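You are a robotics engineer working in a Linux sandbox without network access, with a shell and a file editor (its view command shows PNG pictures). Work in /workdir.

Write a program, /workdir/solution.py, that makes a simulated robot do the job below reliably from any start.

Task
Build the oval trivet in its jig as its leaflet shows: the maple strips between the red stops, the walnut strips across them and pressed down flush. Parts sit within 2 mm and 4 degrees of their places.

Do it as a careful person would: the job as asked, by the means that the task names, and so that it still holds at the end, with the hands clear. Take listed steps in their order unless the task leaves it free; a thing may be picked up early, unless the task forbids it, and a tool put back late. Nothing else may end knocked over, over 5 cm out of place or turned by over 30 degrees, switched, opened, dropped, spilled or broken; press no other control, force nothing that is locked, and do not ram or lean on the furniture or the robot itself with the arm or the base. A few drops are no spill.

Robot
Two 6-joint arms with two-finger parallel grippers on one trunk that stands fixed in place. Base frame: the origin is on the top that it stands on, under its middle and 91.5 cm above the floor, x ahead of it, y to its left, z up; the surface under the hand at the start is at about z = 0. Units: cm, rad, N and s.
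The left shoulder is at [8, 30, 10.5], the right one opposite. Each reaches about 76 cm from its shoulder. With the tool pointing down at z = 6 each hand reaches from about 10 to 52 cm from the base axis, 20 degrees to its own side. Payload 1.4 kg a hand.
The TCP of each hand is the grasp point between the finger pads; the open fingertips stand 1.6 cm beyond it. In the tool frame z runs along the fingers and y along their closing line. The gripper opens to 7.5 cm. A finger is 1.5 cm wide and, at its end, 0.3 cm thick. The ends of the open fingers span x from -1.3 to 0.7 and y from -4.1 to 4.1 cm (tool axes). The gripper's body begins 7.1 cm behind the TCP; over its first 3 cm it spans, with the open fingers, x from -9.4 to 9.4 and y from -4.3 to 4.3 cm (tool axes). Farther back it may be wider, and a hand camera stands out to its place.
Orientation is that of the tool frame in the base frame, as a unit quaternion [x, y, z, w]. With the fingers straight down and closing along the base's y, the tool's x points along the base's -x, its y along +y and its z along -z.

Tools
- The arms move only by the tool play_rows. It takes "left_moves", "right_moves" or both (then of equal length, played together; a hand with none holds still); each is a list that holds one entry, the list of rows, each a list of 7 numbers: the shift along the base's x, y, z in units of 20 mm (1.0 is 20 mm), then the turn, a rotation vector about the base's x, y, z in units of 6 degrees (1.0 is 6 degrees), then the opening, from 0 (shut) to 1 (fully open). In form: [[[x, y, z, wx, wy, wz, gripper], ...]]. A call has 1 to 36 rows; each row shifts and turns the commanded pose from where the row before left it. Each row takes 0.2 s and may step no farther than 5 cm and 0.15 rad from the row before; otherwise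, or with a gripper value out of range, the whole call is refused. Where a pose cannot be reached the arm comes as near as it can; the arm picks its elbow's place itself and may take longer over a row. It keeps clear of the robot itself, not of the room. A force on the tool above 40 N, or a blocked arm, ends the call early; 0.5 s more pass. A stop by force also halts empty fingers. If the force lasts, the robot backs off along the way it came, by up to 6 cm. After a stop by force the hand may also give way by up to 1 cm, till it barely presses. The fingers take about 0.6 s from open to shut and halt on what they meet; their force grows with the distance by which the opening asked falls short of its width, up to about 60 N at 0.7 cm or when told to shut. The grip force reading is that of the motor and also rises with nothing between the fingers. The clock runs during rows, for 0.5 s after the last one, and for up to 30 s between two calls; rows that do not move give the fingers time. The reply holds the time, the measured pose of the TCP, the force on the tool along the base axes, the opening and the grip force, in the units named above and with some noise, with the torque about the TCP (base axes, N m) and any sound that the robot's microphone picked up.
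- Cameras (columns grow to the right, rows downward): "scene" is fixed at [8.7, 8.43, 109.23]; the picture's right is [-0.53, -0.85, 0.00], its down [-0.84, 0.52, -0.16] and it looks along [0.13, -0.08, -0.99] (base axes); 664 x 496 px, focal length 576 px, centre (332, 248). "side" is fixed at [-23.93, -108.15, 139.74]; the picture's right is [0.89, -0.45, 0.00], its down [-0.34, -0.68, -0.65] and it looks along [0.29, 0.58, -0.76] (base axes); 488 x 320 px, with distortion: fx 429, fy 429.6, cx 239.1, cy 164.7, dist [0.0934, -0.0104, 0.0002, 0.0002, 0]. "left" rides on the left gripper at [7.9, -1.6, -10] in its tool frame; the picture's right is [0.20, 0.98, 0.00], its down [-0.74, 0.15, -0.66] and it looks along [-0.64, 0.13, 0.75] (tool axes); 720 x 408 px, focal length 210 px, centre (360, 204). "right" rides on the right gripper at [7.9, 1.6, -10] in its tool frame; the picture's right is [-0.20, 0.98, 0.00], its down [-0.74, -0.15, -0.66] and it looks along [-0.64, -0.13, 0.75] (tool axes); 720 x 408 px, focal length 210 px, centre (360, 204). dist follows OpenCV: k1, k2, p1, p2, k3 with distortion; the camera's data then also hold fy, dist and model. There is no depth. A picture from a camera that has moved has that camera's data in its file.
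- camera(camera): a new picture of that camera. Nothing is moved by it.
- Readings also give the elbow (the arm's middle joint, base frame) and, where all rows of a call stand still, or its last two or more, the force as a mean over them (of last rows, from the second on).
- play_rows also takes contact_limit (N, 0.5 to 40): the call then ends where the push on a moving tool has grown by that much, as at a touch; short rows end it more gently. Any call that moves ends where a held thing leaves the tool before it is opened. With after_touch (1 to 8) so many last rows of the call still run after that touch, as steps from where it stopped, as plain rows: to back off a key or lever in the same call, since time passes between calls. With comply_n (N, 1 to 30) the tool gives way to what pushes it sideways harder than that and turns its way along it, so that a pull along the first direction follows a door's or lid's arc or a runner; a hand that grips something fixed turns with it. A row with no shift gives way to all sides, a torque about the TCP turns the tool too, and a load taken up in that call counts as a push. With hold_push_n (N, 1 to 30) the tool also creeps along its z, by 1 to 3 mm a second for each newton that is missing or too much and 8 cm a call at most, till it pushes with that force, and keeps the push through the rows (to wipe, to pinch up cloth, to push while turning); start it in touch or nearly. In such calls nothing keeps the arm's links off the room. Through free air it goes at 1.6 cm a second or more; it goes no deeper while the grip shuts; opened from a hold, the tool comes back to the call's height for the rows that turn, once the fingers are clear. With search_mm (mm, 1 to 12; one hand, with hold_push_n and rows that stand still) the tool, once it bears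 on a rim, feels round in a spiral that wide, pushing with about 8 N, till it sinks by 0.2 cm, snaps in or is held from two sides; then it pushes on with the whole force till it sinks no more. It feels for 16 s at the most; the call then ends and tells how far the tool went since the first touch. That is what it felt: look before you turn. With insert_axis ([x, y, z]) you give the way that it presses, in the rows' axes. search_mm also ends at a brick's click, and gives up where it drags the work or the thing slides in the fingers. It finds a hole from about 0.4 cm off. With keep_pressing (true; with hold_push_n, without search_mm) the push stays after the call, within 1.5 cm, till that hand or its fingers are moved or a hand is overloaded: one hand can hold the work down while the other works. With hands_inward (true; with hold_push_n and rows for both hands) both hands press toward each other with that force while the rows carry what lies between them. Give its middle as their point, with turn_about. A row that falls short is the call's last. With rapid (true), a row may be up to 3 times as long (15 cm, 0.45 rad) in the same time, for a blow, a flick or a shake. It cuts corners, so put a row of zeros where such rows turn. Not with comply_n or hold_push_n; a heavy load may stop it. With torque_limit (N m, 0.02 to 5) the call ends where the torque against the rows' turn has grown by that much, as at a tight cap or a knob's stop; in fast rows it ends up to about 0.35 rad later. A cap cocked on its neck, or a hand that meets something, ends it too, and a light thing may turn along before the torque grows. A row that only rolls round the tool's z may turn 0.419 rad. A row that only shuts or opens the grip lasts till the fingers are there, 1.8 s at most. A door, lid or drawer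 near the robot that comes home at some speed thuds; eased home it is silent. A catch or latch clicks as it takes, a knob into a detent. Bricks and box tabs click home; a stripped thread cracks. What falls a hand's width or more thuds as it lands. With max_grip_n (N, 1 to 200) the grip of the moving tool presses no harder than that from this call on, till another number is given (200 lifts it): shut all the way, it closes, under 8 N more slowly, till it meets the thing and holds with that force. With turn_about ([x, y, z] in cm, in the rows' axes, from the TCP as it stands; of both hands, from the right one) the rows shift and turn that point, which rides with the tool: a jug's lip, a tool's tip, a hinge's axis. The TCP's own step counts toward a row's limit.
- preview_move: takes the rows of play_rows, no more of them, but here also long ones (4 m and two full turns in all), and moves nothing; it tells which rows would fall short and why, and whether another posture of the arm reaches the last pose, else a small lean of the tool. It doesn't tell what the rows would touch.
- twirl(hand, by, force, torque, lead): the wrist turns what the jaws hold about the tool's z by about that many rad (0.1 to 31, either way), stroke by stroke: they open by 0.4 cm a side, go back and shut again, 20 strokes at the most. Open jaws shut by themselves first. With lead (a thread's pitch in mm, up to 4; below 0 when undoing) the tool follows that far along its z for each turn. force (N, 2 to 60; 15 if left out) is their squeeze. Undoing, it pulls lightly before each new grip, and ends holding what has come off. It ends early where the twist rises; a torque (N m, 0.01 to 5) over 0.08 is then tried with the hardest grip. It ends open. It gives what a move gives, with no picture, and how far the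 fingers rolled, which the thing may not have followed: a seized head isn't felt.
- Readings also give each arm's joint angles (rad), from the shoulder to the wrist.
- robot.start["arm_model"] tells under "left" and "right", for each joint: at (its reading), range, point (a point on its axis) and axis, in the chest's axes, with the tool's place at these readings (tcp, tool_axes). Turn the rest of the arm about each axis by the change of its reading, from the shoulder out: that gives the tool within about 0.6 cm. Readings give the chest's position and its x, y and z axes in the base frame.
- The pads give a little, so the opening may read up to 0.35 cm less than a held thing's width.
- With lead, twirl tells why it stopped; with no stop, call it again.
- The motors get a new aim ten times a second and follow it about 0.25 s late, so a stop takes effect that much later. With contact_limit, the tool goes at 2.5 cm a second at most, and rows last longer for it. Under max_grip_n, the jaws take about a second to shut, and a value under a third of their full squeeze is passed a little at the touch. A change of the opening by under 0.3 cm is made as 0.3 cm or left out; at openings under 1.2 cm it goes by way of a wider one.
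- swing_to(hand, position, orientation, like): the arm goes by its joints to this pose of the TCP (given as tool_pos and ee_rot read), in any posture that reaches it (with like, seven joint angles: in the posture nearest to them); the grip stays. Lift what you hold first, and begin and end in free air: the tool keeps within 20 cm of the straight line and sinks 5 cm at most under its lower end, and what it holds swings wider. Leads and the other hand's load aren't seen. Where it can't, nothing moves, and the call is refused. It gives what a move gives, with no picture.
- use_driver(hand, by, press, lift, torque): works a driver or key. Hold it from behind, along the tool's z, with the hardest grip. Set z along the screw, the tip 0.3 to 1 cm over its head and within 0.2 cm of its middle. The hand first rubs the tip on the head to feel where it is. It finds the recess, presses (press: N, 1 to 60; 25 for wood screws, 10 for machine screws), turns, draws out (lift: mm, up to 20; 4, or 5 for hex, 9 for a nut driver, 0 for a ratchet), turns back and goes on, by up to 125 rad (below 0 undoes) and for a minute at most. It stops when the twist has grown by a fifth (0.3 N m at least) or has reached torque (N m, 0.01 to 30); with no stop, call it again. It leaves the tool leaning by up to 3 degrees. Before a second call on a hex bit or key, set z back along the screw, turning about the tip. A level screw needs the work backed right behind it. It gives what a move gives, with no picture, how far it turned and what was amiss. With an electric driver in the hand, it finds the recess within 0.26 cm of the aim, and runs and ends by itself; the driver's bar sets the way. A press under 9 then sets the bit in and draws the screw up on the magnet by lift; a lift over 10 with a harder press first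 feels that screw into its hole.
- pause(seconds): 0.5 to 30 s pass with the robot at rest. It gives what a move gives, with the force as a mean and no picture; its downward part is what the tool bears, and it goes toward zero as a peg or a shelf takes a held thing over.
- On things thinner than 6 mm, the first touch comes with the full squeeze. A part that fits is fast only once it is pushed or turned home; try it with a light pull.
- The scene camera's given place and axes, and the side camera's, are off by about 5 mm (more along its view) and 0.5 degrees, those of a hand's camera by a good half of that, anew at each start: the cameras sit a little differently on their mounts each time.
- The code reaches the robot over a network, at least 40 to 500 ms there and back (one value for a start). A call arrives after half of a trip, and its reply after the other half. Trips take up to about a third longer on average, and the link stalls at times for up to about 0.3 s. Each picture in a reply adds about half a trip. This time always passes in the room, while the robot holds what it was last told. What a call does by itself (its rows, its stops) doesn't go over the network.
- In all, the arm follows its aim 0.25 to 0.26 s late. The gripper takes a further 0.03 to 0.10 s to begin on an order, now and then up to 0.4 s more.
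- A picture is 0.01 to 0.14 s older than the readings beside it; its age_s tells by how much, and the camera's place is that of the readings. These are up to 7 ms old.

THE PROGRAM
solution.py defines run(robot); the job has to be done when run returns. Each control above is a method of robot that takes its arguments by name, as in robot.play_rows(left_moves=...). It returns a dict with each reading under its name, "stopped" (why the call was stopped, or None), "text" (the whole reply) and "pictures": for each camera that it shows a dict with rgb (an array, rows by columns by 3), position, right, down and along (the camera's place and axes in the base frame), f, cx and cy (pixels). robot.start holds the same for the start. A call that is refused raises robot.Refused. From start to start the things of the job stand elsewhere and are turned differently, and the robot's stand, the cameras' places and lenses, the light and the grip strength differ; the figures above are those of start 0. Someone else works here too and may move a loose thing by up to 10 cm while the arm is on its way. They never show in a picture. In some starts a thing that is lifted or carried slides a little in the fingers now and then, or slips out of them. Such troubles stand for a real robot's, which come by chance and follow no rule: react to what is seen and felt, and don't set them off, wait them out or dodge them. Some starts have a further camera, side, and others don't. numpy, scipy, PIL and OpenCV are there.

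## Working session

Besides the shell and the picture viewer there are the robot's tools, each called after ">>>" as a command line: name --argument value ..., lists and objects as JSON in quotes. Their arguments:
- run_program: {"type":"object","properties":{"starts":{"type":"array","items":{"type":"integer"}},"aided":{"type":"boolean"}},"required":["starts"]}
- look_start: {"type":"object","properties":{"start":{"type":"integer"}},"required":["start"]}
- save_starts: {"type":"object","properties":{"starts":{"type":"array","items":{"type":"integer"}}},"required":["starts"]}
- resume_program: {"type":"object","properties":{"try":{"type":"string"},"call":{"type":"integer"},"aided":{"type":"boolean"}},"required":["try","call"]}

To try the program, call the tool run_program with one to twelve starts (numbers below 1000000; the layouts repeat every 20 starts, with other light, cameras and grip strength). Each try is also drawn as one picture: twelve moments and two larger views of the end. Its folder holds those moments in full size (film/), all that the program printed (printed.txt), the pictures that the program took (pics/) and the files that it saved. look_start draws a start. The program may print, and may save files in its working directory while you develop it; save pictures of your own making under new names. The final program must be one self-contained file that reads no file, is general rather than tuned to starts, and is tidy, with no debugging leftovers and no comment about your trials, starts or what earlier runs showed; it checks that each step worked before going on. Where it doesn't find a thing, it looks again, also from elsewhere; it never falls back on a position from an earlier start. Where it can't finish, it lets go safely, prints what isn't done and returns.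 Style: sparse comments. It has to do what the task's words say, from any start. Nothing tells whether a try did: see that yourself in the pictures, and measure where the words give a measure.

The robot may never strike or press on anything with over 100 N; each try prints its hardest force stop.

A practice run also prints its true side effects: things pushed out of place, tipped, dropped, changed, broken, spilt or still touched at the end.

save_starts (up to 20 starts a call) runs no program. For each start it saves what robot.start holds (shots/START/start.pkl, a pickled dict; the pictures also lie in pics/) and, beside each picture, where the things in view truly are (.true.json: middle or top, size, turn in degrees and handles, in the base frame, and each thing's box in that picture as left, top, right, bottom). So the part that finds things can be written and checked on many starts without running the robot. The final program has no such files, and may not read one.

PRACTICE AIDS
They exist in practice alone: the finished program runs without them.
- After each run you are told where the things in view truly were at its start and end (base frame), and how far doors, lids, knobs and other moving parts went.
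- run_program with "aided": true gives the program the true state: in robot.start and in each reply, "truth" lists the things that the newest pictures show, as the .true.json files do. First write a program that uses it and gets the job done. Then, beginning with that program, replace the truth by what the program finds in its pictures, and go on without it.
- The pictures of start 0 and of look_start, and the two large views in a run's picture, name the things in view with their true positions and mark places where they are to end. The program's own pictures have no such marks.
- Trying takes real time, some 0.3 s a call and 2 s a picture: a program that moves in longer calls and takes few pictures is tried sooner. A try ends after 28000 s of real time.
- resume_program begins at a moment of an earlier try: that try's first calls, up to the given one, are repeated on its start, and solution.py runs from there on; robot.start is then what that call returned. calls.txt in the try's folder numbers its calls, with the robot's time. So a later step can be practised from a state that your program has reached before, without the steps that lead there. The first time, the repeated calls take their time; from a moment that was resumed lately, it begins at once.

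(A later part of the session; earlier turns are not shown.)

```bash
cd /workdir && cat src/3_arm.py src/4_bench.py src/5_eyes.py
```

```text
# ---------------------------------------------------------------- arms

JOINTS = [0, 1, 3, 4, 5, 6]


class Setback(Exception):
    """Something is not as expected; look again and retry."""


class Unfinished(Exception):
    """The job can't be completed."""


class Chain:
    """An arm's kinematics."""

    def __init__(self, start, side):
        model = {key: np.array(value) for key, value in start["arm_model"][side].items()}
        chest = frame(start["chest position"], np.array(start["chest axes"]).T)
        self.zero, self.limits = model["at"][JOINTS], model["range"][JOINTS]
        self.points, self.axes = apply(chest, model["point"][JOINTS]), model["axis"][JOINTS] @ chest[:3, :3].T
        self.axes /= np.linalg.norm(self.axes, axis=1, keepdims=True)
        self.tool = chest @ frame(model["tcp"], model["tool_axes"].T)

    def forward(self, q):
        """The tool's pose, its Jacobian and the joints' places."""
        T, points, axes = np.eye(4), [], []
        for point, axis, angle in zip(self.points, self.axes, q - self.zero):
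            points.append(apply(T, point))
            axes.append(T[:3, :3] @ axis)
            turn = pose(turn=axis * angle)
            turn[:3, 3] = point - turn[:3, :3] @ point
            T = T @ turn
        T = T @ self.tool
        return T, np.c_[np.cross(axes, T[:3, 3] - np.array(points)), axes].T, np.array(points)

    def bearing(self, p):
        return np.arctan2(p[1] - self.points[0, 1], p[0] - self.points[0, 0])

    def solve(self, T):
        """Joint angles for a pose, and how far they stay inside their limits."""
        q, weight = self.zero.copy(), np.array([1, 1, 1, 20, 20, 20])
        q[0] = self.axes[0, 2] * self.bearing(T[:3, 3])
        for _ in range(25):
            at, J, _ = self.forward(q)
            error, J = difference(T, at) * weight, J * weight[:, None]
            if np.abs(error).max() < 0.02:
                return q, min((q - self.limits[:, 0]).min(), (self.limits[:, 1] - q).min())
            step = np.linalg.solve(J.T @ J + 0.5 * np.eye(6), J.T @ error)
            q = q + step / max(1, np.abs(step).max() / 0.6)
        return q, -1.0


class Bias:
    """Learns how far the tool truly is from its readings, as a Gaussian process over the joint angles."""

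    def __init__(self, chain):
        self.chain, self.seen, self.errors = chain, [], []

    def features(self, T):
        q = self.chain.solve(T)[0]
        J = self.chain.forward(q)[1]
        world = leverage(T[:3, 3] - (30, 0, 0)) @ np.sqrt(slack(1.2, 1.2, 0.4, 0.4, 0.4, 0.7))
        tool = block_diag(T[:3, :3], T[:3, :3]) @ np.sqrt(slack(0.2, 0.2, 0.2, 0.4, 0.4, 0.4))
        return q, np.c_[J * 1.8 * DEG, world, tool], np.c_[J * 0.4 * DEG, np.eye(6, 3) * 0.1]

    @staticmethod
    def kernel(rows, columns):
        (p, A, a), (q, B, b) = (map(np.array, zip(*side)) for side in (rows, columns))
        alike = np.exp(-((p[:, None] - q) ** 2).sum(2) / 0.7)
        return np.vstack(A) @ np.vstack(B).T + np.vstack(a) @ np.vstack(b).T * np.kron(alike, np.ones((6, 6)))

    @staticmethod
    def play(features):
        return 0.15 * features[2] @ features[2].T

    def learn(self, reading, true):
        here = self.features(reading)
        keep = [i for i, old in enumerate(self.seen) if np.abs(old[0] - here[0]).max() > 0.04][-50:]
        self.seen = [self.seen[i] for i in keep] + [here]
        self.errors = [self.errors[i] for i in keep] + [difference(true, reading)]
        self.weights = inv(self.kernel(self.seen, self.seen) + block_diag(*map(self.play, self.seen)))

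    def predict(self, reading):
        """The shift and turn from the read pose to the true one, and their covariance."""
        here = self.features(reading)
        spread = self.kernel([here], [here]) + 2 * self.play(here)
        if not self.seen:
            return np.zeros(6), spread
        k = self.kernel([here], self.seen)
        k[:, -6:] += self.play(self.seen[-1]) * np.exp(-((here[0] - self.seen[-1][0]) ** 2).sum() / 0.05)
        return k @ self.weights @ np.concatenate(self.errors), spread - k @ self.weights @ k.T


class Arm:
    """Moves one hand through true poses. T is the best guess of the tool's true pose."""

    def __init__(self, robot, side):
        self.robot, self.side = robot, side
        self.chain = Chain(robot.start, side)
        self.bias = Bias(self.chain)
        self.read(robot.start)
        self.sent, self.lead, self.opening = self.reading, np.zeros(6), OPEN
        self.given_mount = self.mount = inv(self.reading) @ View(robot.start["pictures"][side]).T
        self.grey = self.held = self.hold = None
        self.parked = False

    def read(self, reply):
        self.reading = frame(reply[self.side + "_tool_pos"], Rotation.from_quat(reply[self.side + "_ee_rot"]).as_matrix())
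        self.width = reply[self.side + "_grip_width"]
        self.T = moved(self.reading, self.bias.predict(self.reading)[0])
        self.force = np.array(reply[self.side + "_ft_force"])  #dev

    @property
    def tip(self):
        return apply(self.T, TIP)

    @property
    def lag(self):
        """How far the tool is held back from its command, beyond what it trails in free air."""
        return difference(self.sent, self.reading) - self.lead

    def to_reading(self, T):
        guess = moved(T, -difference(self.T, self.reading))
        return moved(T, -self.bias.predict(guess)[0])

    def reaches(self, *poses):
        """Whether the joints have room to spare at all these true poses, with the camera clear of the shoulder."""
        error = difference(self.T, self.reading)
        return all(np.linalg.norm(apply(T, (8.5, 0, -11)) - self.chain.points[1]) > 9
                   and self.chain.solve(moved(T, -error))[1] > 5 * DEG for T in poses)

    def lowest(self, T):
        points = [TIP, *apply(self.hold, self.held.ends)] if self.held else [TIP]
        return apply(T, points)[:, 2].min()

    def leg(self, A, B, stride):
        """Steps of at most `stride` cm that ease from A to B: straight, or by the joints where the hand turns far."""
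        whole, count = difference(B, A), 2
        swing = np.linalg.norm(whole[3:]) > 0.8
        if swing:
            (a, room_a), (b, room_b) = self.chain.solve(A), self.chain.solve(B)
            swing = min(room_a, room_b) > -0.1
        while count < 200:
            poses = []
            for share in (1 - np.cos(np.linspace(0, np.pi, count + 1)[1:-1])) / 2:
                T = self.chain.forward(a + share * (b - a))[0] if swing else moved(A, share * whole)
                floor = (1 - share) * self.lowest(A) + share * self.lowest(B)
                poses.append(raised(T, swing * max(floor - self.lowest(T), 0)))
            steps = np.array(list(map(difference, poses + [B], [A] + poses)))
            longest = np.linalg.norm(steps.reshape(-1, 2, 3) * [[1], [30]], axis=2).max() / stride
            if longest <= 1:
                return list(steps) if longest > 0.003 else []
            count = int(count * longest) + 1
        raise Setback("no path was found")

    def move(self, *path, opening=None, stride=4.0, wait=2, touching=False):
        """Moves through the poses. Unless a touch is meant, a stop is a setback."""
        self.opening = self.opening if opening is None else opening
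        goals = [moved(self.to_reading(T), self.lead) for T in path]
        steps = [step for A, B in zip([self.sent] + goals, goals) for step in self.leg(A, B, stride)]
        steps += [np.zeros(6)] * wait
        self.parked = False
        for first in range(0, len(steps), 36):
            part = steps[first:first + 36]
            rows = [[*map(float, step / ([2] * 3 + [6 * DEG] * 3)), float(self.opening / OPEN)] for step in part]
            try:
                reply = self.robot.play_rows(**{self.side + "_moves": [rows]})
            except self.robot.Refused as refusal:
                raise Setback(f"a move was refused: {refusal}")
            self.read(reply)
            dev_sound(reply)  #dev
            if reply["stopped"] or "out of reach" in reply["text"]:
                note("STOPPED", self.side, reply["stopped"], [l for l in reply["text"].split("\n") if "reach" in l])  #dev
                self.sent = moved(self.reading, self.lead)
                if touching:
                    return
                raise Setback(reply["stopped"] or "out of reach")
            for step in part:
                self.sent = moved(self.sent, step)
        if not touching:
            self.lead = difference(self.sent, self.reading)

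    def grip(self, opening):
        self.move(opening=opening, wait=4, touching=True)

    def view(self):
        """A picture of the hand camera at its likeliest pose, and the covariance of that pose."""
        view = View(self.robot.camera(camera=self.side)["pictures"][self.side], rows=270)
        self.reading = view.T @ inv(self.given_mount)
        error, spread = self.bias.predict(self.reading)
        self.T = moved(self.reading, error)
        view.T = self.T @ self.mount
        A = block_diag(view.T[:3, :3], view.T[:3, :3]).T @ leverage(view.T[:3, 3] - self.T[:3, 3])
        return view, A @ spread @ A.T

    def learn(self, view):
        self.T = view.T @ inv(self.mount)
        self.bias.learn(self.reading, self.T)


# ---------------------------------------------------------------- what stands where

class Bench:
    """The kit board, the jig with the strips that are in it, and the loose strips."""

    def __init__(self):
        self.board = Body(Shape(stack([(*BOARD, 0), (*BOARD, BOARD_TOP)], GREY)), None, slack(0.04, 0.04, *[1e-3] * 3, 0.05))
        self.jig = Body(jig_shape(), None, slack(0.1, 0.1, *[1e-3] * 3, 0.2))
        self.loose, self.done = [], []

    def goal(self, step):
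        return self.jig.T @ place(step)

    def record(self, done):
        self.done, self.jig.shape = done, jig_shape(done)

    def solids(self, without):
        """Poses and sizes of the boxes that stand on the table."""
        blocks = [(self.board, BOARD, BOARD_TOP), (self.jig, PLATE, JIG_TOP)]
        for body, (x0, x1, y0, y1), top in blocks + [(self.jig, block, STOP_TOP) for block in stop_blocks()]:
            yield body.T @ pose(((x0 + x1) / 2, (y0 + y1) / 2, top / 2)), np.array([x1 - x0, y1 - y0, top])
        for step in self.done:
            yield self.goal(step), np.array([step[1], WIDE, HIGH])
        for strip in self.loose:
            if strip not in without:
                yield strip.T, strip.size

    def ground(self, points, without=()):
        """The height of whatever is uppermost at each point."""
        top = np.zeros(points.shape[:-1])
        for T, size in self.solids(without):
            offset = (points - T[:3, 3]) * (1, 1, 0)
            offset[..., 2] = (size[2] / 2 - offset @ T[:3, 2]) / T[2, 2]
            over = (np.abs(offset @ T[:3, :2]) <= size[:2] / 2).all(-1)
            top = np.maximum(top, over * (offset[..., 2] + T[2, 3]))
        return top

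    def settle(self, strip, middle, yaw, topmost=False):
        """Rests a strip on the bench, and if `topmost` also on any loose strip that it crosses."""
        along, flat = np.linspace(-0.5, 0.5, 60) * strip.length, pose((*middle[:2], 0), (0, 0, yaw))
        under = self.ground(apply(flat, along[:, None] * (1, 0, 0)), [strip] if topmost else self.loose)
        slopes = np.linspace(-0.4, 0.4, 161)
        heights = (under - slopes[:, None] * along).max(1) + strip.size[2] / 2
        strip.T = flat @ pose((0, 0, heights.min()), (0, -np.arctan(slopes[heights.argmin()]), 0))
        strip.slack = LYING if np.ptp(under) < 0.05 else LEANING

    def finger_room(self, strip, T, tip):
        """How far each finger can stand off from a strip, with the fingertips at `tip` in its frame T."""
        x, y = np.meshgrid([-1.0, -0.4, 0.3, 1.0, 1.6], np.arange(0.1, 2.7, 0.1), indexing="ij")
        room = []
        for side in (1, -1):
            points = apply(T, np.stack([tip[0] + x, side * (strip.size[1] / 2 + y), tip[2] + np.maximum(x - 1, 0)], -1))
            blocked = self.ground(points, [strip]) > points[..., 2] - 0.2
            room.append((y[blocked].min(initial=2.6) - 0.6) / 2)
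        return np.array(room)

    def free_spots(self, strip, near):
        """Poses on the board with room all round for a strip, nearest first."""
        x, y = np.meshgrid(np.linspace(-1, 1, 40) * (strip.length / 2 + 0.8), np.linspace(-2.4, 2.4, 7))
        footprint = np.c_[x.ravel(), y.ravel(), 0 * x.ravel()]
        spots = [self.board.T @ pose((x, y, BOARD_TOP + strip.size[2] / 2), (0, 0, yaw * DEG))
                 for x in range(-6, 15, 2) for y in range(-35, 36) for yaw in (0, 45, 90, 135)]
        heights = self.ground(np.array([apply(T, footprint) for T in spots]))
        spots = [T for T, under in zip(spots, heights) if np.abs(under - BOARD_TOP).max() < 0.05]
        return sorted(spots, key=lambda T: np.linalg.norm(T[:2, 3] - near[:2]))
# ---------------------------------------------------------------- looking

class Watch(Bench):
    """Keeps the bench and the hands' poses up to date from pictures."""

    def __init__(self, robot):
        super().__init__()
        self.robot = robot
        self.arms = [Arm(robot, side) for side in ("left", "right")]
        self.scene = None

    def rest(self, arm, inward=0.0, radius=24):
        base = arm.chain.points[0]
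        bearing = -np.sign(base[1]) * inward * DEG
        return tool_pose((base[0] + radius * np.cos(bearing), base[1] + radius * np.sin(bearing), 12), bearing, 5 * DEG)

    def nearest(self, strip):
        """Both arms, the nearer first; over the jig the left is meant for maple and the right for walnut."""
        side = apply(inv(self.jig.T), strip.T[:3, 3])[1] + (10 if strip.wood == MAPLE else -10)
        return self.arms if side > 0 else self.arms[::-1]

    def travel(self, arm, T, opening=None):
        """Up, across and down to a pose."""
        near = np.linalg.norm(apply(T, TIP)[:2] - arm.tip[:2]) < 1
        lift = [] if near else [raised(P, max(8 - apply(P, TIP)[2], 0)) for P in (arm.T, T)]
        arm.move(*lift, T, opening=opening)

    def park(self, arm):
        if not arm.parked:
            self.travel(arm, self.rest(arm))
            arm.parked = True

    def use(self, arm):
        """Clears the other hand away, unless it holds a strip, and makes sure that this one knows where it is."""
        for other in self.arms:
            if other is not arm and not other.held:
                self.park(other)
        if not arm.bias.seen:
            self.calibrate(arm)

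    # ------------------------------------------------------------ the scene camera

    def hidden(self, view):
        """The pixels that the arms hide."""
        mask = np.zeros((view.height, view.width), np.float32)
        for arm in self.arms:
            joints = arm.chain.forward(arm.chain.solve(arm.reading)[0])[2]
            line = np.vstack([joints[:5], apply(arm.reading, [(-4, 0, -9), (6, 0, -11), (-1, 0, -2)])])
            for a, b in zip(line, line[1:]):
                thickness = 12 * view.f / apply(inv(view.T), (a + b) / 2)[2]
                cv2.line(mask, *(tuple(map(int, view.project(p))) for p in (a, b)), 1, int(thickness))
        return mask

    def scene_view(self, stance):
        """A scene picture with the arms swung inward by so many degrees."""
        for arm in self.arms if stance is not None else ():
            self.travel(arm, self.rest(arm, stance, 28 if stance < 10 else 22))
        view = View(self.robot.camera(camera="scene")["pictures"]["scene"])
        view.free = 1 - self.hidden(view)
        if self.scene is not None:
            view.T = self.scene
        return view

    def locate_jig(self, view):
        """Finds the jig in a scene picture; the first find also places the board and corrects the camera."""
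        T = find_jig(view)
        if T is None:
            return
        if self.scene is None:
            self.jig.T = self.board.T = T
            view.fit([self.jig, self.board], slack(0.7, 0.7, 1, 0.5, 0.5, 0.5), (4, 3, 2, 2))
            self.scene = view.T
        elif np.linalg.norm(difference(T, self.jig.T) * (1, 1, 1, 12, 12, 12)) > 0.7:
            found = Body(self.jig.shape, T, slack(0.4, 0.4, *[1e-3] * 3, 2))
            view.fit([found, Body(self.board.shape, self.board.T)], reaches=(3, 2, 2))
            self.jig.T = found.T if found.match > 0.4 else self.jig.T

    def hand_views(self):
        """Steep pictures of the board from the hand cameras."""
        for arm in self.arms:
            self.use(arm)
            side = np.sign(arm.chain.points[0, 1])
            for x, y in itertools.product((-3, 8, 18), (28, 8)):
                tip = apply(self.board.T, (x, side * y, 13))
                poses = [tool_pose(tip, 0, lean * DEG) for lean in (0, 10, 20)]
                for T in [T for T in poses if arm.reaches(T)][:1]:
                    self.travel(arm, T, OPEN)
                    view = self.look(arm)
                    view.free = np.zeros((view.height, view.width), np.float32)
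                    view.free[:155, 150:-150] = 1
                    yield view

    def survey(self, views):
        """Finds all loose strips in a top view put together from several pictures."""
        points = plan_points(self.board.T, (-22, 21, -52, 52), 2.7)
        sums, shown, camera = {MAPLE: 0, WALNUT: 0}, 0, 0
        for view in views:
            view.classify(view.board_grey([self.jig, self.board]) if not view.maps else view.grey)
            uv, drawing = view.project(points), Drawing(view, [self.jig])
            known = cv2.dilate(np.isin(drawing.material, RED)[drawing.label].astype(np.float32), np.ones((5, 5)))
            free = sample(view.free * (1 - known), uv)
            shown, camera = shown + free, camera + free[..., None] * view.T[:3, 3]
            for wood in sums:
                sums[wood] = sums[wood] + free * sample(view.maps[wood], uv)
        self.loose = []
        on_board = self.ground(points) > 0
        for wood in sums:
            unknown = shown < 0.5
            for step in self.done:
                if step[0] == wood:
                    x, y, _ = np.moveaxis(np.abs(apply(inv(self.goal(step)), points)), -1, 0)
                    unknown |= (x < step[1] / 2 + 0.7) & (y < 1.2)
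            plan = sums[wood] / (shown + 1e-3) * (1 if wood == WALNUT else np.float32(0.6 + 0.4 * on_board))
            dev_plan(plan, unknown)  #dev
            wanted = [step[1] for step in STEPS if step[0] == wood and step not in self.done]
            for length, middle, yaw in find_bars(plan, unknown.astype(np.float32), points, wanted):
                strip = Strip(wood, length)
                self.settle(strip, middle, yaw)
                ray = middle - camera.sum((0, 1)) / shown.sum()
                self.settle(strip, middle + ray * (strip.T[2, 3] + 0.6 - middle[2]) / ray[2], yaw)
                self.loose.append(strip)
        dev_survey(self)  #dev

    def survey_scene(self, stances):
        views = [self.scene_view(stance) for stance in stances]
        for view in views:
            view.T = view.T if self.scene is None else self.scene
            self.locate_jig(view)
        if self.scene is None:
            raise Setback("the jig was not found")
        for view in views:
            view.T = self.scene
        self.survey(views)

    # ------------------------------------------------------------ the hand cameras

    def models(self, arm):
        """Bodies for all that a hand camera may see."""
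        bodies = {strip: Body(strip.shape, strip.T, strip.slack) for strip in self.loose}
        if arm.held:
            bodies[arm.held] = Body(arm.held.shape, inv(arm.mount) @ arm.hold, HELD, rides=True)
        for other in self.arms:
            if other is not arm and other.held:
                bodies["other hand"] = Body(HAND, inv(arm.T @ arm.mount) @ other.T, rides=True)
        fingers = Body(finger_shape(arm.held.size[1] if arm.held else arm.width), inv(arm.mount), rides=True)
        return {**bodies, "board": self.board, "jig": self.jig, "fingers": fingers}

    def align(self, view, bodies, spread, coarse):
        """Fits the camera's pose, and returns the share of the standing bodies' edges that then match."""
        standing = [body for body in bodies if not body.rides]
        if coarse:
            view.T = inv(view.search(bodies, standing, view.T, spread)) @ view.T
        view.fit(bodies, spread, (6, 4, 3, 2, 2))
        return sum(b.match * b.samples for b in standing) / (sum(b.samples for b in standing) + 1)

    def look(self, arm):
        """Takes a picture and updates the hand's pose and the strips in view."""
        view, spread = arm.view()
        bodies = self.models(arm)
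        models = list(bodies.values())
        grey = view.board_grey(models)
        arm.grey = arm.grey if grey is None else grey
        view.classify(arm.grey)
        start, tries = [thing.T for thing in [view] + models], []
        for widen in (2, 8, 30):
            quality = self.align(view, models, widen * spread, widen > 2 or np.trace(spread[:3, :3]) > 0.4 ** 2)
            tries.append((quality, [dict(vars(thing)) for thing in [view] + models]))
            for thing, T in zip([view] + models, start):
                thing.T = T
            if quality > 0.6:
                break
        quality, states = max(tries, key=lambda x: x[0])
        if quality < 0.3:
            raise Setback("the hand camera doesn't recognise the bench")
        for thing, state in zip([view] + models, states):
            vars(thing).update(state)
        dev_look(self, arm, view, bodies, start[0], spread, [round(x[0], 2) for x in tries])  #dev
        arm.learn(view)
        for strip in self.loose:
            strip.match = bodies[strip].match
            if strip.match > 0.45 and bodies[strip].samples > 40:
                strip.T = bodies[strip].T
        if arm.held:
            self.track_held(arm, view, bodies[arm.held], models)
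        return view

    def track_held(self, arm, view, body, models):
        """Follows a strip that has slid in the fingers."""
        others = [Body(b.shape, b.T, rides=b.rides) for b in models if b is not body]
        kept, slid = (Body(body.shape, view.T @ body.T, room) for room in (HELD, SLID))
        about = frame(arm.tip, slid.T[:3, :3])
        slid.T = view.search([slid] + others, [slid], about, slack(0.7, 0.03, 0.4, 0.5, 6, 0.5)) @ slid.T
        scores = view.compare([kept, slid], others)
        note("  slid?", round(kept.match, 2), round(slid.match, 2), round(scores[1] - scores[0], 2), fmt(difference(inv(kept.T) @ slid.T, np.eye(4))))  #dev
        best = slid if scores[1] > scores[0] + 0.15 else kept
        arm.hold = inv(arm.T) @ best.T
        arm.held.T, arm.held.match = best.T, best.match

    def calibrate(self, arm):
        """Finds the fingers in the hand camera's picture, and the camera over the jig."""
        middle = self.jig.T[:3, 3]
        bearing = arm.chain.bearing(middle)
        for back, height in ((6, 12), (3, 10), (9, 13)):
            tip = middle + (-back * np.cos(bearing), -back * np.sin(bearing), height)
            self.travel(arm, tool_pose(tip, bearing, 15 * DEG), 3.0)
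            view, spread = arm.view()
            fits = []
            for shift in ((0, 0, 0), (0.3, 0, 0), (-0.3, 0, 0), (0, 0.3, 0), (0, -0.3, 0)):
                fits.append(Body(finger_shape(arm.width), pose(shift) @ inv(arm.given_mount),
                                 slack(0.25, 0.25, 0.25, 0.3, 0.3, 0.3), rides=True))
                view.fit(fits[-1:], reaches=(8, 5, 3, 2, 2))
            fingers, seen = max(fits, key=lambda b: b.match), find_jig(view)
            note("fingers", arm.side, [round(b.match, 2) for b in fits], fmt(difference(inv(fingers.T), arm.given_mount)), seen is not None)  #dev
            if fingers.match < 0.5 or seen is None:
                continue
            arm.mount = inv(fingers.T)
            before = view.T  #dev
            view.T = self.jig.T @ inv(seen) @ view.T
            bodies = self.models(arm)
            models = list(bodies.values())
            arm.grey = view.board_grey(models)
            view.classify(arm.grey)
            self.align(view, models, 2 * spread, True)
            view.fit(models, 2 * spread, (4, 2, 2))
            dev_look(self, arm, view, bodies, before, spread, [])  #dev
            if self.jig.match > 0.5:
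                return arm.learn(view)
        raise Setback(f"the {arm.side} hand camera doesn't find the jig")

    def viewpoint(self, strip, arms, height=6.0, turns=(55, 35, 80, 0)):
        """An arm and a pose from which its camera sees a strip obliquely from end to end."""
        middle = strip.T[:3, 3]
        for turn, arm, lean in itertools.product(turns, arms, (10, 20, 0, 30, -10)):
            back = lean / 10 - 0.5 + max(strip.length / 2 * np.cos(turn * DEG) - 6.5, 0)
            yaws = heading(strip.T) + np.array([turn, -turn, 180 + turn, 180 - turn]) * DEG
            for yaw in sorted(yaws, key=lambda yaw: -np.cos(yaw - arm.chain.bearing(middle)))[:2]:
                T = tool_pose(apply(pose(middle, (0, 0, yaw)), (-back, 0, height)), yaw, lean * DEG)
                if arm.reaches(T):
                    return arm, T
        raise Setback("no hand can get over the strip")

    def observe(self, strip, arms, **options):
        """Looks at a strip. Returns the arm, its view, and fixed bodies for everything else."""
        arm, T = self.viewpoint(strip, arms, **options)
        self.use(arm)
        self.travel(arm, T, OPEN)
        view = self.look(arm)
        return arm, view, [Body(b.shape, b.T, rides=b.rides) for key, b in self.models(arm).items() if key is not strip]

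    def inspect(self, strip, goal):
        """Tries a strip's model on each of its four sides, and in its goal if it is near; keeps the best."""
        arm, view, others = self.observe(strip, self.nearest(strip))
        middle, yaw, guesses = strip.T[:3, 3], heading(strip.T), []
        if np.abs(strip.miss(goal)[:3]).max() < 1.5:
            guesses += [(0, Body(strip_shape(strip.wood, strip.length, 0), raised(goal, z), LANDED)) for z in (0, 0.8)]
        for strip.roll in range(4):
            heights = set()
            for topmost in (False, True):
                self.settle(strip, middle, yaw, topmost)
                if strip.T[2, 3] not in heights:
                    heights.add(strip.T[2, 3])
                    body = Body(strip.shape, strip.T, strip.slack)
                    body.T = view.search([body] + others, [body], body.T, body.slack + slack(0.7, 0.4, 0, 0, 0, 0)) @ body.T
                    guesses.append((strip.roll, body))
        scores = view.compare([body for _, body in guesses], others)
        note("  rolls", *(f"{r}:{b.match:.2f}/{b.samples}/{b.tint:.2f}={x - max(scores):.2f}" for (r, b), x in zip(guesses, scores)))  #dev
        strip.roll, body = guesses[np.argmax(scores)]
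        strip.T, strip.slack = body.T, body.slack
        dev_draw(view, [body] + others, "x")  #dev
        if body.match < 0.45 or body.tint < 0.5 or body.samples < 30:
            raise Setback("the strip is not where it was seen")
        return arm
```

```bash
cd /workdir && cat src/6_job.py src/9_dev.py build.py
```

```text
# ---------------------------------------------------------------- the job

CARRY = 6.9
SHAKE = np.array([0.25, 0.25, 1.2 * DEG])
SHAKES = np.array([(1, 0, 1), (0, 1, -1), (-1, 0, 1), (0, -1, -1), (1, 0, -1), (0, 1, 1), (-1, 0, -1), (0, -1, 1), (0, 0, 0)])
Grip = collections.namedtuple("Grip", "arm tool room")


class Job(Watch):
    def __init__(self, robot):
        super().__init__(robot)
        self.presses = 0

    def grips(self, strip, leans=(20, 10, 0, 30)):
        """The ways to take a strip that an arm reaches, best first. `tool` is in the strip's frame."""
        depth = 1.2 if strip.wood == MAPLE and strip.roll % 2 == 0 else 0.75
        choices = []
        for flip, along in itertools.product((np.eye(4), FLIP), strip.teeth):
            tip = (along - 0.1, 0, strip.size[2] / 2 - depth)
            room = self.finger_room(strip, strip.T @ flip, tip)
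            end_unseen = max(along + strip.length / 2 - 8.5, 0) * (strip.wood == WALNUT)
            cost = abs(along + 1) / 3 + end_unseen + 12 * max(0.5 - room.min(), 0)
            choices += [(cost + rank, flip @ tool_pose(tip, 0, lean * DEG), room) for rank, lean in enumerate(leans)]
        for (_, tool, room), arm in itertools.product(sorted(choices, key=lambda c: c[0]), self.nearest(strip)):
            if arm.reaches(strip.T @ tool, raised(strip.T @ tool, max(CARRY - strip.T[2, 3], 2.5))):
                yield Grip(arm, tool, room.clip(0.15))

    def facing(self, arm, tool, goal):
        """The goal, or the goal turned end for end, to which an arm can bring a strip held at `tool`."""
        for T in (goal, goal @ FLIP):
            if arm.reaches(T @ tool, raised(T @ tool, CARRY - T[2, 3])):
                return T
        return None

    def take(self, strip, grip, least_match=0.35):
        """Steers the fingers round a strip and closes them."""
        arm, (plus, minus) = grip.arm, grip.room
        aim = grip.tool @ pose((0, (plus - minus) / 2, 0))
        note("take", arm.side, fmt(difference(grip.tool, tool_pose((0, 0, 0)))), grip.room)  #dev
        self.use(arm)
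        self.travel(arm, raised(strip.T @ aim, 2.2), strip.size[1] + plus + minus)
        for height in (2.2, 0):
            for attempt in range(4):
                if attempt or not height:
                    arm.move(raised(strip.T @ aim, height), stride=1.0)
                self.look(arm)
                if strip.match < least_match:
                    raise Setback("the strip has moved")
                error = np.abs(difference(inv(strip.T) @ raised(arm.T, -height), aim))
                note("  take error", height, fmt(error), round(strip.match, 2))  #dev
                if error[1] < 0.5 * grip.room.min() and (height or error[0] < 0.25 and error[2] < 0.15):
                    break
            else:
                if error[2] > 0.4:
                    raise Setback("the fingers can't get down beside the strip")
        arm.grip(0)
        note("  width", arm.width, "lag", fmt(arm.lag))  #dev
        if abs(arm.width + 0.1 - strip.size[1]) > 0.3:
            raise Setback("the strip isn't between the fingers")
        off = difference(grip.tool @ inv(arm.T) @ strip.T, np.eye(4))
        arm.held, arm.hold = strip, inv(grip.tool) @ pose(off[:3] * (1, 0, 1), off[3:] * (0, 1, 0))
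        self.loose.remove(strip)

    def carry(self, arm, T):
        """Lifts the held strip, and brings it level to a pose at carrying height above T."""
        here = arm.T @ arm.hold
        level = pose((*here[:2, 3], max(CARRY, here[2, 3] + 1.5)), (0, 0, heading(here)))
        lift = [raised(arm.T, 1.0), level @ inv(arm.hold)] if here[2, 3] < 9 else []
        arm.move(*lift, raised(T, CARRY - T[2, 3]) @ inv(arm.hold), stride=3.0)
        self.look_held(arm)

    def look_held(self, arm):
        if arm.width < 0.6:
            raise Setback("the strip has slipped out")
        self.look(arm)

    def release(self, arm, room):
        """Opens the fingers, rises, and counts the strip as loose again."""
        strip = arm.held
        arm.move(arm.T, touching=True, wait=0)
        arm.grip(strip.size[1] + 1.2)
        strip.T, strip.slack, arm.held = arm.T @ arm.hold, room, None
        self.loose.append(strip)
        arm.move(raised(arm.T, 3.0), stride=1.0)

    def put_down(self, arm):
        """Sets the held strip on a free part of the board, within reach of the arm that should lay it."""
        strip, tool = arm.held, inv(arm.hold)
        layer = self.arms[strip.wood == WALNUT]
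        usual = tool_pose((-1.7, 0, 0), 0, 20 * DEG)
        near = self.jig.T[:3, 3] + (0, 0.5 * layer.chain.points[0, 1], 0)
        for spot in self.free_spots(strip, near)[::3]:
            T = self.facing(arm, tool, spot)
            if T is not None and self.facing(layer, usual, spot) is not None:
                break
        else:
            raise Setback("there is no room to put the strip down")
        note("put down at", T[:3, 3].round(1), round(heading(T) / DEG))  #dev
        self.carry(arm, T)
        arm.move(raised(T, 0.8) @ inv(arm.hold), stride=1.5)
        self.look_held(arm)
        arm.move(raised(T, -0.3) @ inv(arm.hold), stride=0.4, touching=True)
        self.release(arm, LYING)
        self.settle(strip, strip.T[:3, 3], heading(strip.T))

    def meeting(self, strip, grip):
        """How one hand can offer a strip to the other in mid-air, a quarter turn nearer upright.

        Returns the taker, the giver's pose, the turn, and where along the strip the taker should grip."""
        taker = self.arms[grip.arm is self.arms[0]]
        side = np.sign(taker.chain.points[0, 1])
        middle = np.array([34, 7 * side, 14])
        for turns, flip in itertools.product((1, -1), (np.eye(4), FLIP)):
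            T = pose(middle, (0, 0, taker.chain.bearing(middle))) @ flip @ quarter(turns) @ grip.tool
            ahead = apply(flip @ grip.tool, TIP)[0]
            if (strip.roll + turns) % 4 != 2 and ahead > 1 and T[1, 2] * side > 0 and grip.arm.reaches(T):
                return taker, T, turns, min(strip.teeth, key=lambda tooth: abs(ahead - 2 * PITCH - tooth))
        return None

    def turn_over(self, strip):
        """Gives a strip a quarter turn about its length by passing it from one hand to the other."""
        for grip in self.grips(strip, leans=(0, 10, 20)):
            meeting = self.meeting(strip, grip)
            if meeting:
                break
        else:
            return self.shift(strip)
        giver, (taker, T, turns, along) = grip.arm, meeting
        self.use(taker)
        self.take(strip, grip)
        giver.move(raised(giver.T, 1.0), raised(giver.T, 9 - giver.tip[2]), T, stride=3.0)
        if giver.width < 0.6:
            raise Setback("the strip has slipped out")
        offered = Strip(strip.wood, strip.length, giver.T @ giver.hold @ quarter(-turns))
        offered.roll, offered.slack = (strip.roll + turns) % 4, LEANING
        self.loose.append(offered)
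        try:
            self.receive(taker, offered, along)
        except Setback:
            self.loose.remove(offered)
            taker.grip(4.0)
            taker.move(raised(taker.T, 3.0), stride=2.0)
            self.park(taker)
            raise
        giver.held = None
        giver.grip(3.5)
        giver.move(giver.T @ pose((0, 0, -5)), stride=2.0)
        self.park(giver)
        self.put_down(taker)

    def receive(self, arm, strip, along):
        """Finds the strip that the other hand offers, and grips it."""
        _, view, others = self.observe(strip, [arm], turns=(30, 0))
        rivals = [Body(strip.shape, strip.T, LEANING) for _ in range(3)]
        for body, spread in zip(rivals[1:], (0.6, 1.5)):
            body.T = view.search([body] + others, [body], body.T, slack(*[spread] * 3, 3, 3, 3)) @ body.T
        body = rivals[np.argmax(view.compare(rivals, others))]
        note("  offered", [round(b.match, 2) for b in rivals], round(body.match, 2), round(body.tint, 2), fmt(difference(body.T, strip.T)))  #dev
        dev_draw(view, [body] + others, "x")  #dev
        if body.match < 0.35:
            raise Setback("the offered strip can't be seen")
        strip.T = body.T
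        for flip, lean in itertools.product((np.eye(4), FLIP), (20, 30, 10)):
            tool = flip @ tool_pose((along, 0, strip.size[2] / 2 - 1.0), 0, lean * DEG)
            if arm.reaches(strip.T @ tool, raised(strip.T @ tool, 2.2)):
                return self.take(strip, Grip(arm, tool, np.array([1.0, 1.0])), least_match=0)
        raise Setback("the offered strip is out of reach")

    def shift(self, strip):
        """Moves a strip to where it can be taken better."""
        for grip in self.grips(strip):
            self.take(strip, grip)
            return self.put_down(grip.arm)
        raise Setback("no hand can take the strip")

    def steer(self, arm, goal):
        """Looks at the held strip over its goal in the jig's frame, and returns how far off it is."""
        self.look_held(arm)
        if self.jig.match < 0.35:
            raise Setback("the jig is not where it was seen")
        return arm.held.miss(self.jig.T @ goal)

    def hover(self, arm, goal):
        for _ in range(4):
            arm.move(self.jig.T @ goal @ inv(arm.hold), stride=1.0)
            miss = self.steer(arm, goal)
            note("  hover miss", miss.round(2), dev_truth(self, arm, self.jig.T @ goal))  #dev
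            if (np.abs(miss) < (0.13, 0.15, 0.15, 0.3, 0.3)).all():
                return

    def lay(self, arm, goal):
        """Lowers the held strip into its stops or notches, easing it in under light pressure, and lets go."""
        self.carry(arm, self.jig.T @ goal)
        clear, low, enough = (1.0, 0.15, 0.33) if arm.held.wood == MAPLE else (2.2, 0.45, 0.65)
        for _ in range(3):
            self.hover(arm, raised(goal, clear))
            nudge, height, shakes = np.zeros(3), low, [np.zeros(3)]
            for _ in range(5):
                aims = [pose((x, y, height), (0, 0, yaw)) for x, y, yaw in nudge + shakes]
                arm.move(*(self.jig.T @ goal @ aim @ inv(arm.hold) for aim in aims), stride=0.6, touching=True)
                miss = self.steer(arm, goal)
                note("  down", miss.round(2), "lag", fmt(arm.lag), arm.force, dev_truth(self, arm, self.jig.T @ goal))  #dev
                if miss[3:].mean() < enough and miss[3:].max() < enough + 0.4 * (arm.held.wood == WALNUT):
                    return self.release(arm, LANDED)
                if np.abs(miss[:3]).max() > 0.7:
                    break
                nudge = np.clip(nudge - (miss[0], miss[1:3].mean(), (miss[2] - miss[1]) / arm.held.length), -2 * SHAKE, 2 * SHAKE)
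                height, shakes = miss[3:].mean() - 0.4, SHAKE * SHAKES
            arm.move(raised(arm.T, clear + 0.3 - miss[3:].mean()), stride=1.0)
        raise Setback("the strip won't go in")

    def press(self, arm, strip, goal):
        """Presses a walnut strip down with the closed fingertips, at its middle or near its higher end."""
        a, b = strip.miss(goal)[3:]
        along = 0 if abs(a - b) < 0.3 else np.sign(b - a) * (strip.length / 2 - 3)
        for lean, flip in itertools.product((20, 10, 30, 0), (np.eye(4), FLIP)):
            T = goal @ pose((along, 0, HIGH / 2)) @ flip @ tool_pose((0, 0, 0.2), 0, lean * DEG)
            if arm.reaches(T, raised(T, 3)):
                break
        else:
            raise Setback("the strip is out of reach")
        self.travel(arm, raised(T, 2.0), 0)
        self.look(arm)
        self.presses += 1
        arm.move(raised(T, max(a + b, 0) / 2 - 0.7), stride=0.6, touching=True)
        note("  pressed lag", fmt(arm.lag), arm.force)  #dev
        arm.move(raised(T, 2.5), stride=1.0, wait=0)

    def sits(self, strip, step, height=0.3):
        miss = np.abs(strip.miss(self.goal(step)))
        note("  sits?", strip.miss(self.goal(step)).round(2), round(strip.match, 2), dev_truth(self, None, self.goal(step)))  #dev
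        return not strip.roll and miss[0] < 0.3 and miss[1:3].max() < 0.25 and miss[3:].max() < height

    def advance(self, step):
        """Looks at a step's strip and does the next thing that it needs."""
        alike = [s for s in self.loose if (s.wood, s.length) == step[:2]]
        if not alike:
            raise Setback("the strip was not found")
        strip = min(alike, key=lambda s: np.linalg.norm(s.T[:2, 3] - self.goal(step)[:2, 3]))
        arm = self.inspect(strip, self.goal(step))
        if strip.roll:
            self.turn_over(strip)
        elif self.sits(strip, step) and (strip.wood == MAPLE or self.presses):
            self.loose.remove(strip)
            self.record(self.done + [step])
            self.presses = 0
        elif strip.wood == WALNUT and self.presses < 3 and self.sits(strip, step, 1.2):
            self.press(arm, strip, self.goal(step))
        else:
            self.presses = 0
            for grip in self.grips(strip):
                goal = self.facing(grip.arm, grip.tool, self.goal(step))
                if goal is not None:
                    goal = inv(self.jig.T) @ goal
                    self.take(strip, grip)
                    return self.lay(grip.arm, goal)
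            self.shift(strip)

    def audit(self):
        """Looks over the laid strips; any that no longer sits in its place counts as loose again."""
        laid = {step: Strip(*step[:2], self.goal(step)) for step in self.done}
        middle = Strip(*STEPS[0][:2], self.goal(STEPS[0]))
        arm, view, _ = self.observe(middle, self.nearest(laid[self.done[-1]]), height=9.0, turns=(45, 25, 0))
        bodies = [Body(strip.shape, self.goal(step), LANDED) for step, strip in laid.items()]
        self.record([])
        view.fit(bodies + [Body(b.shape, b.T, rides=b.rides) for b in self.models(arm).values()], reaches=(4, 3, 2, 2))
        dev_draw(view, bodies + list(self.models(arm).values()), "x")  #dev
        for (step, strip), body in zip(laid.items(), bodies):
            strip.T, strip.slack, strip.match = body.T, LANDED, body.match
            if body.samples < 25 or self.sits(strip, step, 0.4) and body.match > 0.4:
                self.record(self.done + [step])
            else:
                note("AUDIT flags", step)  #dev
                self.loose.append(strip)

    def recover(self, count):
        """Empties the hands and finds everything anew, from other viewpoints each time."""
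        for arm in self.arms:
            if arm.held:
                arm.grip(0)
                if arm.width > 0.6:
                    self.put_down(arm)
                arm.held = None
            elif arm.opening < 1:
                arm.grip(3.0)
        if count % 3 == 0 and count and self.scene is not None:
            self.survey(list(self.hand_views()))
        else:
            self.survey_scene([(None, 55), (-5, 55), (25, -5, 50)][count % 3])

    def build(self):
        """Works through the leaflet. What is laid is checked again after each layer and each setback."""
        tries, setbacks, lost, checked = collections.Counter(), 0, True, None
        while True:
            step = next((step for step in dev_steps(STEPS) if step not in self.done), None)
            tries[step] += 1
            if tries[step] > 40:
                raise Unfinished
            try:
                if lost:
                    self.recover(setbacks)
                    lost, checked = False, None
                elif checked is None or checked != self.done and step in (STEPS[len(MAPLE_ROWS)], None):
                    if self.done:
                        self.audit()
                    checked = self.done
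                elif step is None:
                    return
                else:
                    note("STEP", step)  #dev
                    self.advance(step)
                    setbacks = 0
            except Setback as problem:
                note("SETBACK", problem)  #dev
                print("Looking again:", problem)
                setbacks, lost = setbacks + 1, True

    def withdraw(self):
        """Sets down whatever is still held, and takes both hands out of the way."""
        for arm in self.arms:
            try:
                if arm.held:
                    arm.move(raised(arm.T, BOARD_TOP + 1 - arm.tip[2]), stride=0.5, touching=True)
                    self.release(arm, LEANING)
                self.park(arm)
            except Setback as problem:
                print(f"The {arm.side} hand can't withdraw: {problem}")


def run(robot):
    robot = dev_robot(robot)  #dev
    job = Job(robot)
    try:
        job.build()
    except Unfinished:
        missing = [f"{length} cm {'maple' if wood == MAPLE else 'walnut'} in row {row:+g}"
                   for wood, length, row in STEPS if (wood, length, row) not in job.done]
        print("Not done:", ", ".join(missing) or "the last check of the trivet")
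    job.withdraw()

import os, pickle, time, traceback
DEV = dict(n=0, truth=None, t=0, draw=True, replay=False)
def fmt(d):
    d = np.asarray(d); return "[" + " ".join(f"{x:.2f}" for x in d[:3]) + " | " + " ".join(f"{x / DEG:.1f}" for x in d[3:]) + "]"
def note(*a):
    line = f"{DEV['n']:3d} " + " ".join(str(x) for x in a)
    if DEV['replay']: print(line)
    else:
        with open("log.txt", "a") as f: f.write(line + "\n")
def dev_sound(reply):
    for l in reply["text"].split("\n"):
        if not l.startswith(("t:", "left", "right", "chest", "stop", "truth")): note("TEXT", l[:150])
def dev_steps(s): return s
class DevRobot:
    def __init__(s, robot):
        s.r = robot; s.start = robot.start; s.Refused = robot.Refused; s.keep("start", robot.start)
    def keep(s, name, reply):
        if reply.get("truth"): DEV['truth'] = reply["truth"]
        out = dict(reply); out["pictures"] = {k: {**p, "rgb": cv2.imencode(".png", np.asarray(p["rgb"]), [cv2.IMWRITE_PNG_COMPRESSION, 1])[1]} for k, p in reply.get("pictures", {}).items()}
        with open("log.pkl", "ab") as f: pickle.dump((name, out), f)
    def __getattr__(s, name):
        def call(**kw):
            DEV['n'] += 1; reply = getattr(s.r, name)(**kw); s.keep(name, reply); return reply
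        return call
def dev_robot(robot):
    return robot if DEV['replay'] else DevRobot(robot)
def dev_things():
    T = DEV['truth']
    if T is None: return []
    return T["things"] if isinstance(T, dict) else T
def dev_truth(job, arm, goal):
    things = dev_things(); jig = [t for t in things if "jig" in t["name"]]
    if jig: DEV['jig'] = np.array(jig[0]["centre"]) * (1, 1, 0)
    if not things or 'jig' not in DEV: return ""
    g = apply(inv(job.jig.T), goal[:3, 3]) + DEV['jig']
    t = min((t for t in things if "strip" in t["name"] and ("maple" in t["name"]) == (abs(goal[0, 0]) < .5)), key=lambda t: np.linalg.norm(np.array(t["centre"]) - g), default=None)
    return "" if t is None else f"TRUE {(np.array(t['centre']) - g).round(2)} yaw {t['yaw']} tilt {t['tilt']}"
def dev_plan(plan, unknown):
    DEV.setdefault('plans', []).append(np.dstack([unknown * 120, plan * 255, plan * 255]).astype('u1')[::-1, ::-1])
    if len(DEV['plans']) == 2:
        os.makedirs("ov", exist_ok=True); cv2.imwrite(f"ov/{DEV['n']:03d}_plan.png", np.vstack(DEV.pop('plans')))
def dev_survey(job):
    note("survey kit", job.jig.T[:2, 3].round(2), round(heading(job.jig.T) / DEG), *(f"{s.length}:{apply(inv(job.jig.T), s.T[:3, 3]).round(1)}@{(heading(s.T) / DEG + 90) % 180 - 90:.0f}" for s in job.loose))
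def dev_draw(view, models, name, zoom=1.5):
    if not DEV['draw']: return
    im = cv2.resize(((view.rgb[..., ::-1] / 255) ** 0.75 * 255).astype('u1'), None, fx=zoom, fy=zoom, interpolation=cv2.INTER_CUBIC)
    D = Drawing(view, models)
    for i, b in enumerate(models):
        P = D.outline(i)[0]
        col = (0, 255, 255) if b.rides else (255, 255, 0) if b.slack is None else (255, 0, 255)
        for u, v in (view.pixels(P) + .5) * zoom - .5: im[int(round(v)), int(round(u))] = col
    cv2.putText(im, str(DEV['n']), (4, 14), 0, 0.5, (0, 255, 255), 1)
    os.makedirs("ov", exist_ok=True); cv2.imwrite(f"ov/{DEV['n']:03d}_{name}.jpg", im, [cv2.IMWRITE_JPEG_QUALITY, 92, cv2.IMWRITE_JPEG_SAMPLING_FACTOR, cv2.IMWRITE_JPEG_SAMPLING_FACTOR_444])
def dev_look(job, arm, view, bodies, before, spread, tries):
    d = difference(view.T @ inv(arm.mount), before @ inv(arm.mount))
    ms = " ".join(f"{k if isinstance(k, str) else ('H' if k is arm.held else '') + str(int(k.length))}:{b.match:.2f}/{b.samples}" for k, b in bodies.items() if b.samples > 60 or b.rides)
    note("    look", arm.side[0], fmt(d), f"sd {np.sqrt(np.trace(spread[:3, :3])):.2f}", *tries, ms, *(["hold", fmt(difference(arm.mount @ bodies[arm.held].T, arm.hold))] if arm.held else []))
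    if 'looks' in DEV: DEV['looks'][DEV['n']] = (view, view.T.copy(), {k: Body(b.shape, b.T.copy(), b.slack, b.rides) for k, b in bodies.items()}, spread, before, arm.held)
    if DEV['draw']: dev_draw(view, list(bodies.values()), arm.side)
_run = run
def run(robot):
    t = time.process_time()
    try: _run(robot)
    except Exception:
        if DEV['replay']: raise
        note(traceback.format_exc()); print(traceback.format_exc()[-400:])
    note("cpu", round(time.process_time() - t))
import sys,re,glob
final='final' in sys.argv
parts=[open(f).read().rstrip('\n')+'\n' for f in sorted(glob.glob('/workdir/src/[1-8]_*.py'))]
s='\n\n'.join(parts)
if final:
    s=''.join(l for l in s.splitlines(True) if not l.rstrip().endswith('#dev')).replace('dev_steps(STEPS)','STEPS')
    assert 'dev_' not in s and 'note(' not in s
else:
    s+=open('/workdir/src/9_dev.py').read()
    for f in sys.argv[1:]: s+='\n'+open(f).read()
open('/workdir/solution.py','w').write(s)
compile(s,'solution.py','exec'); print(len(s.splitlines()),'lines')
```

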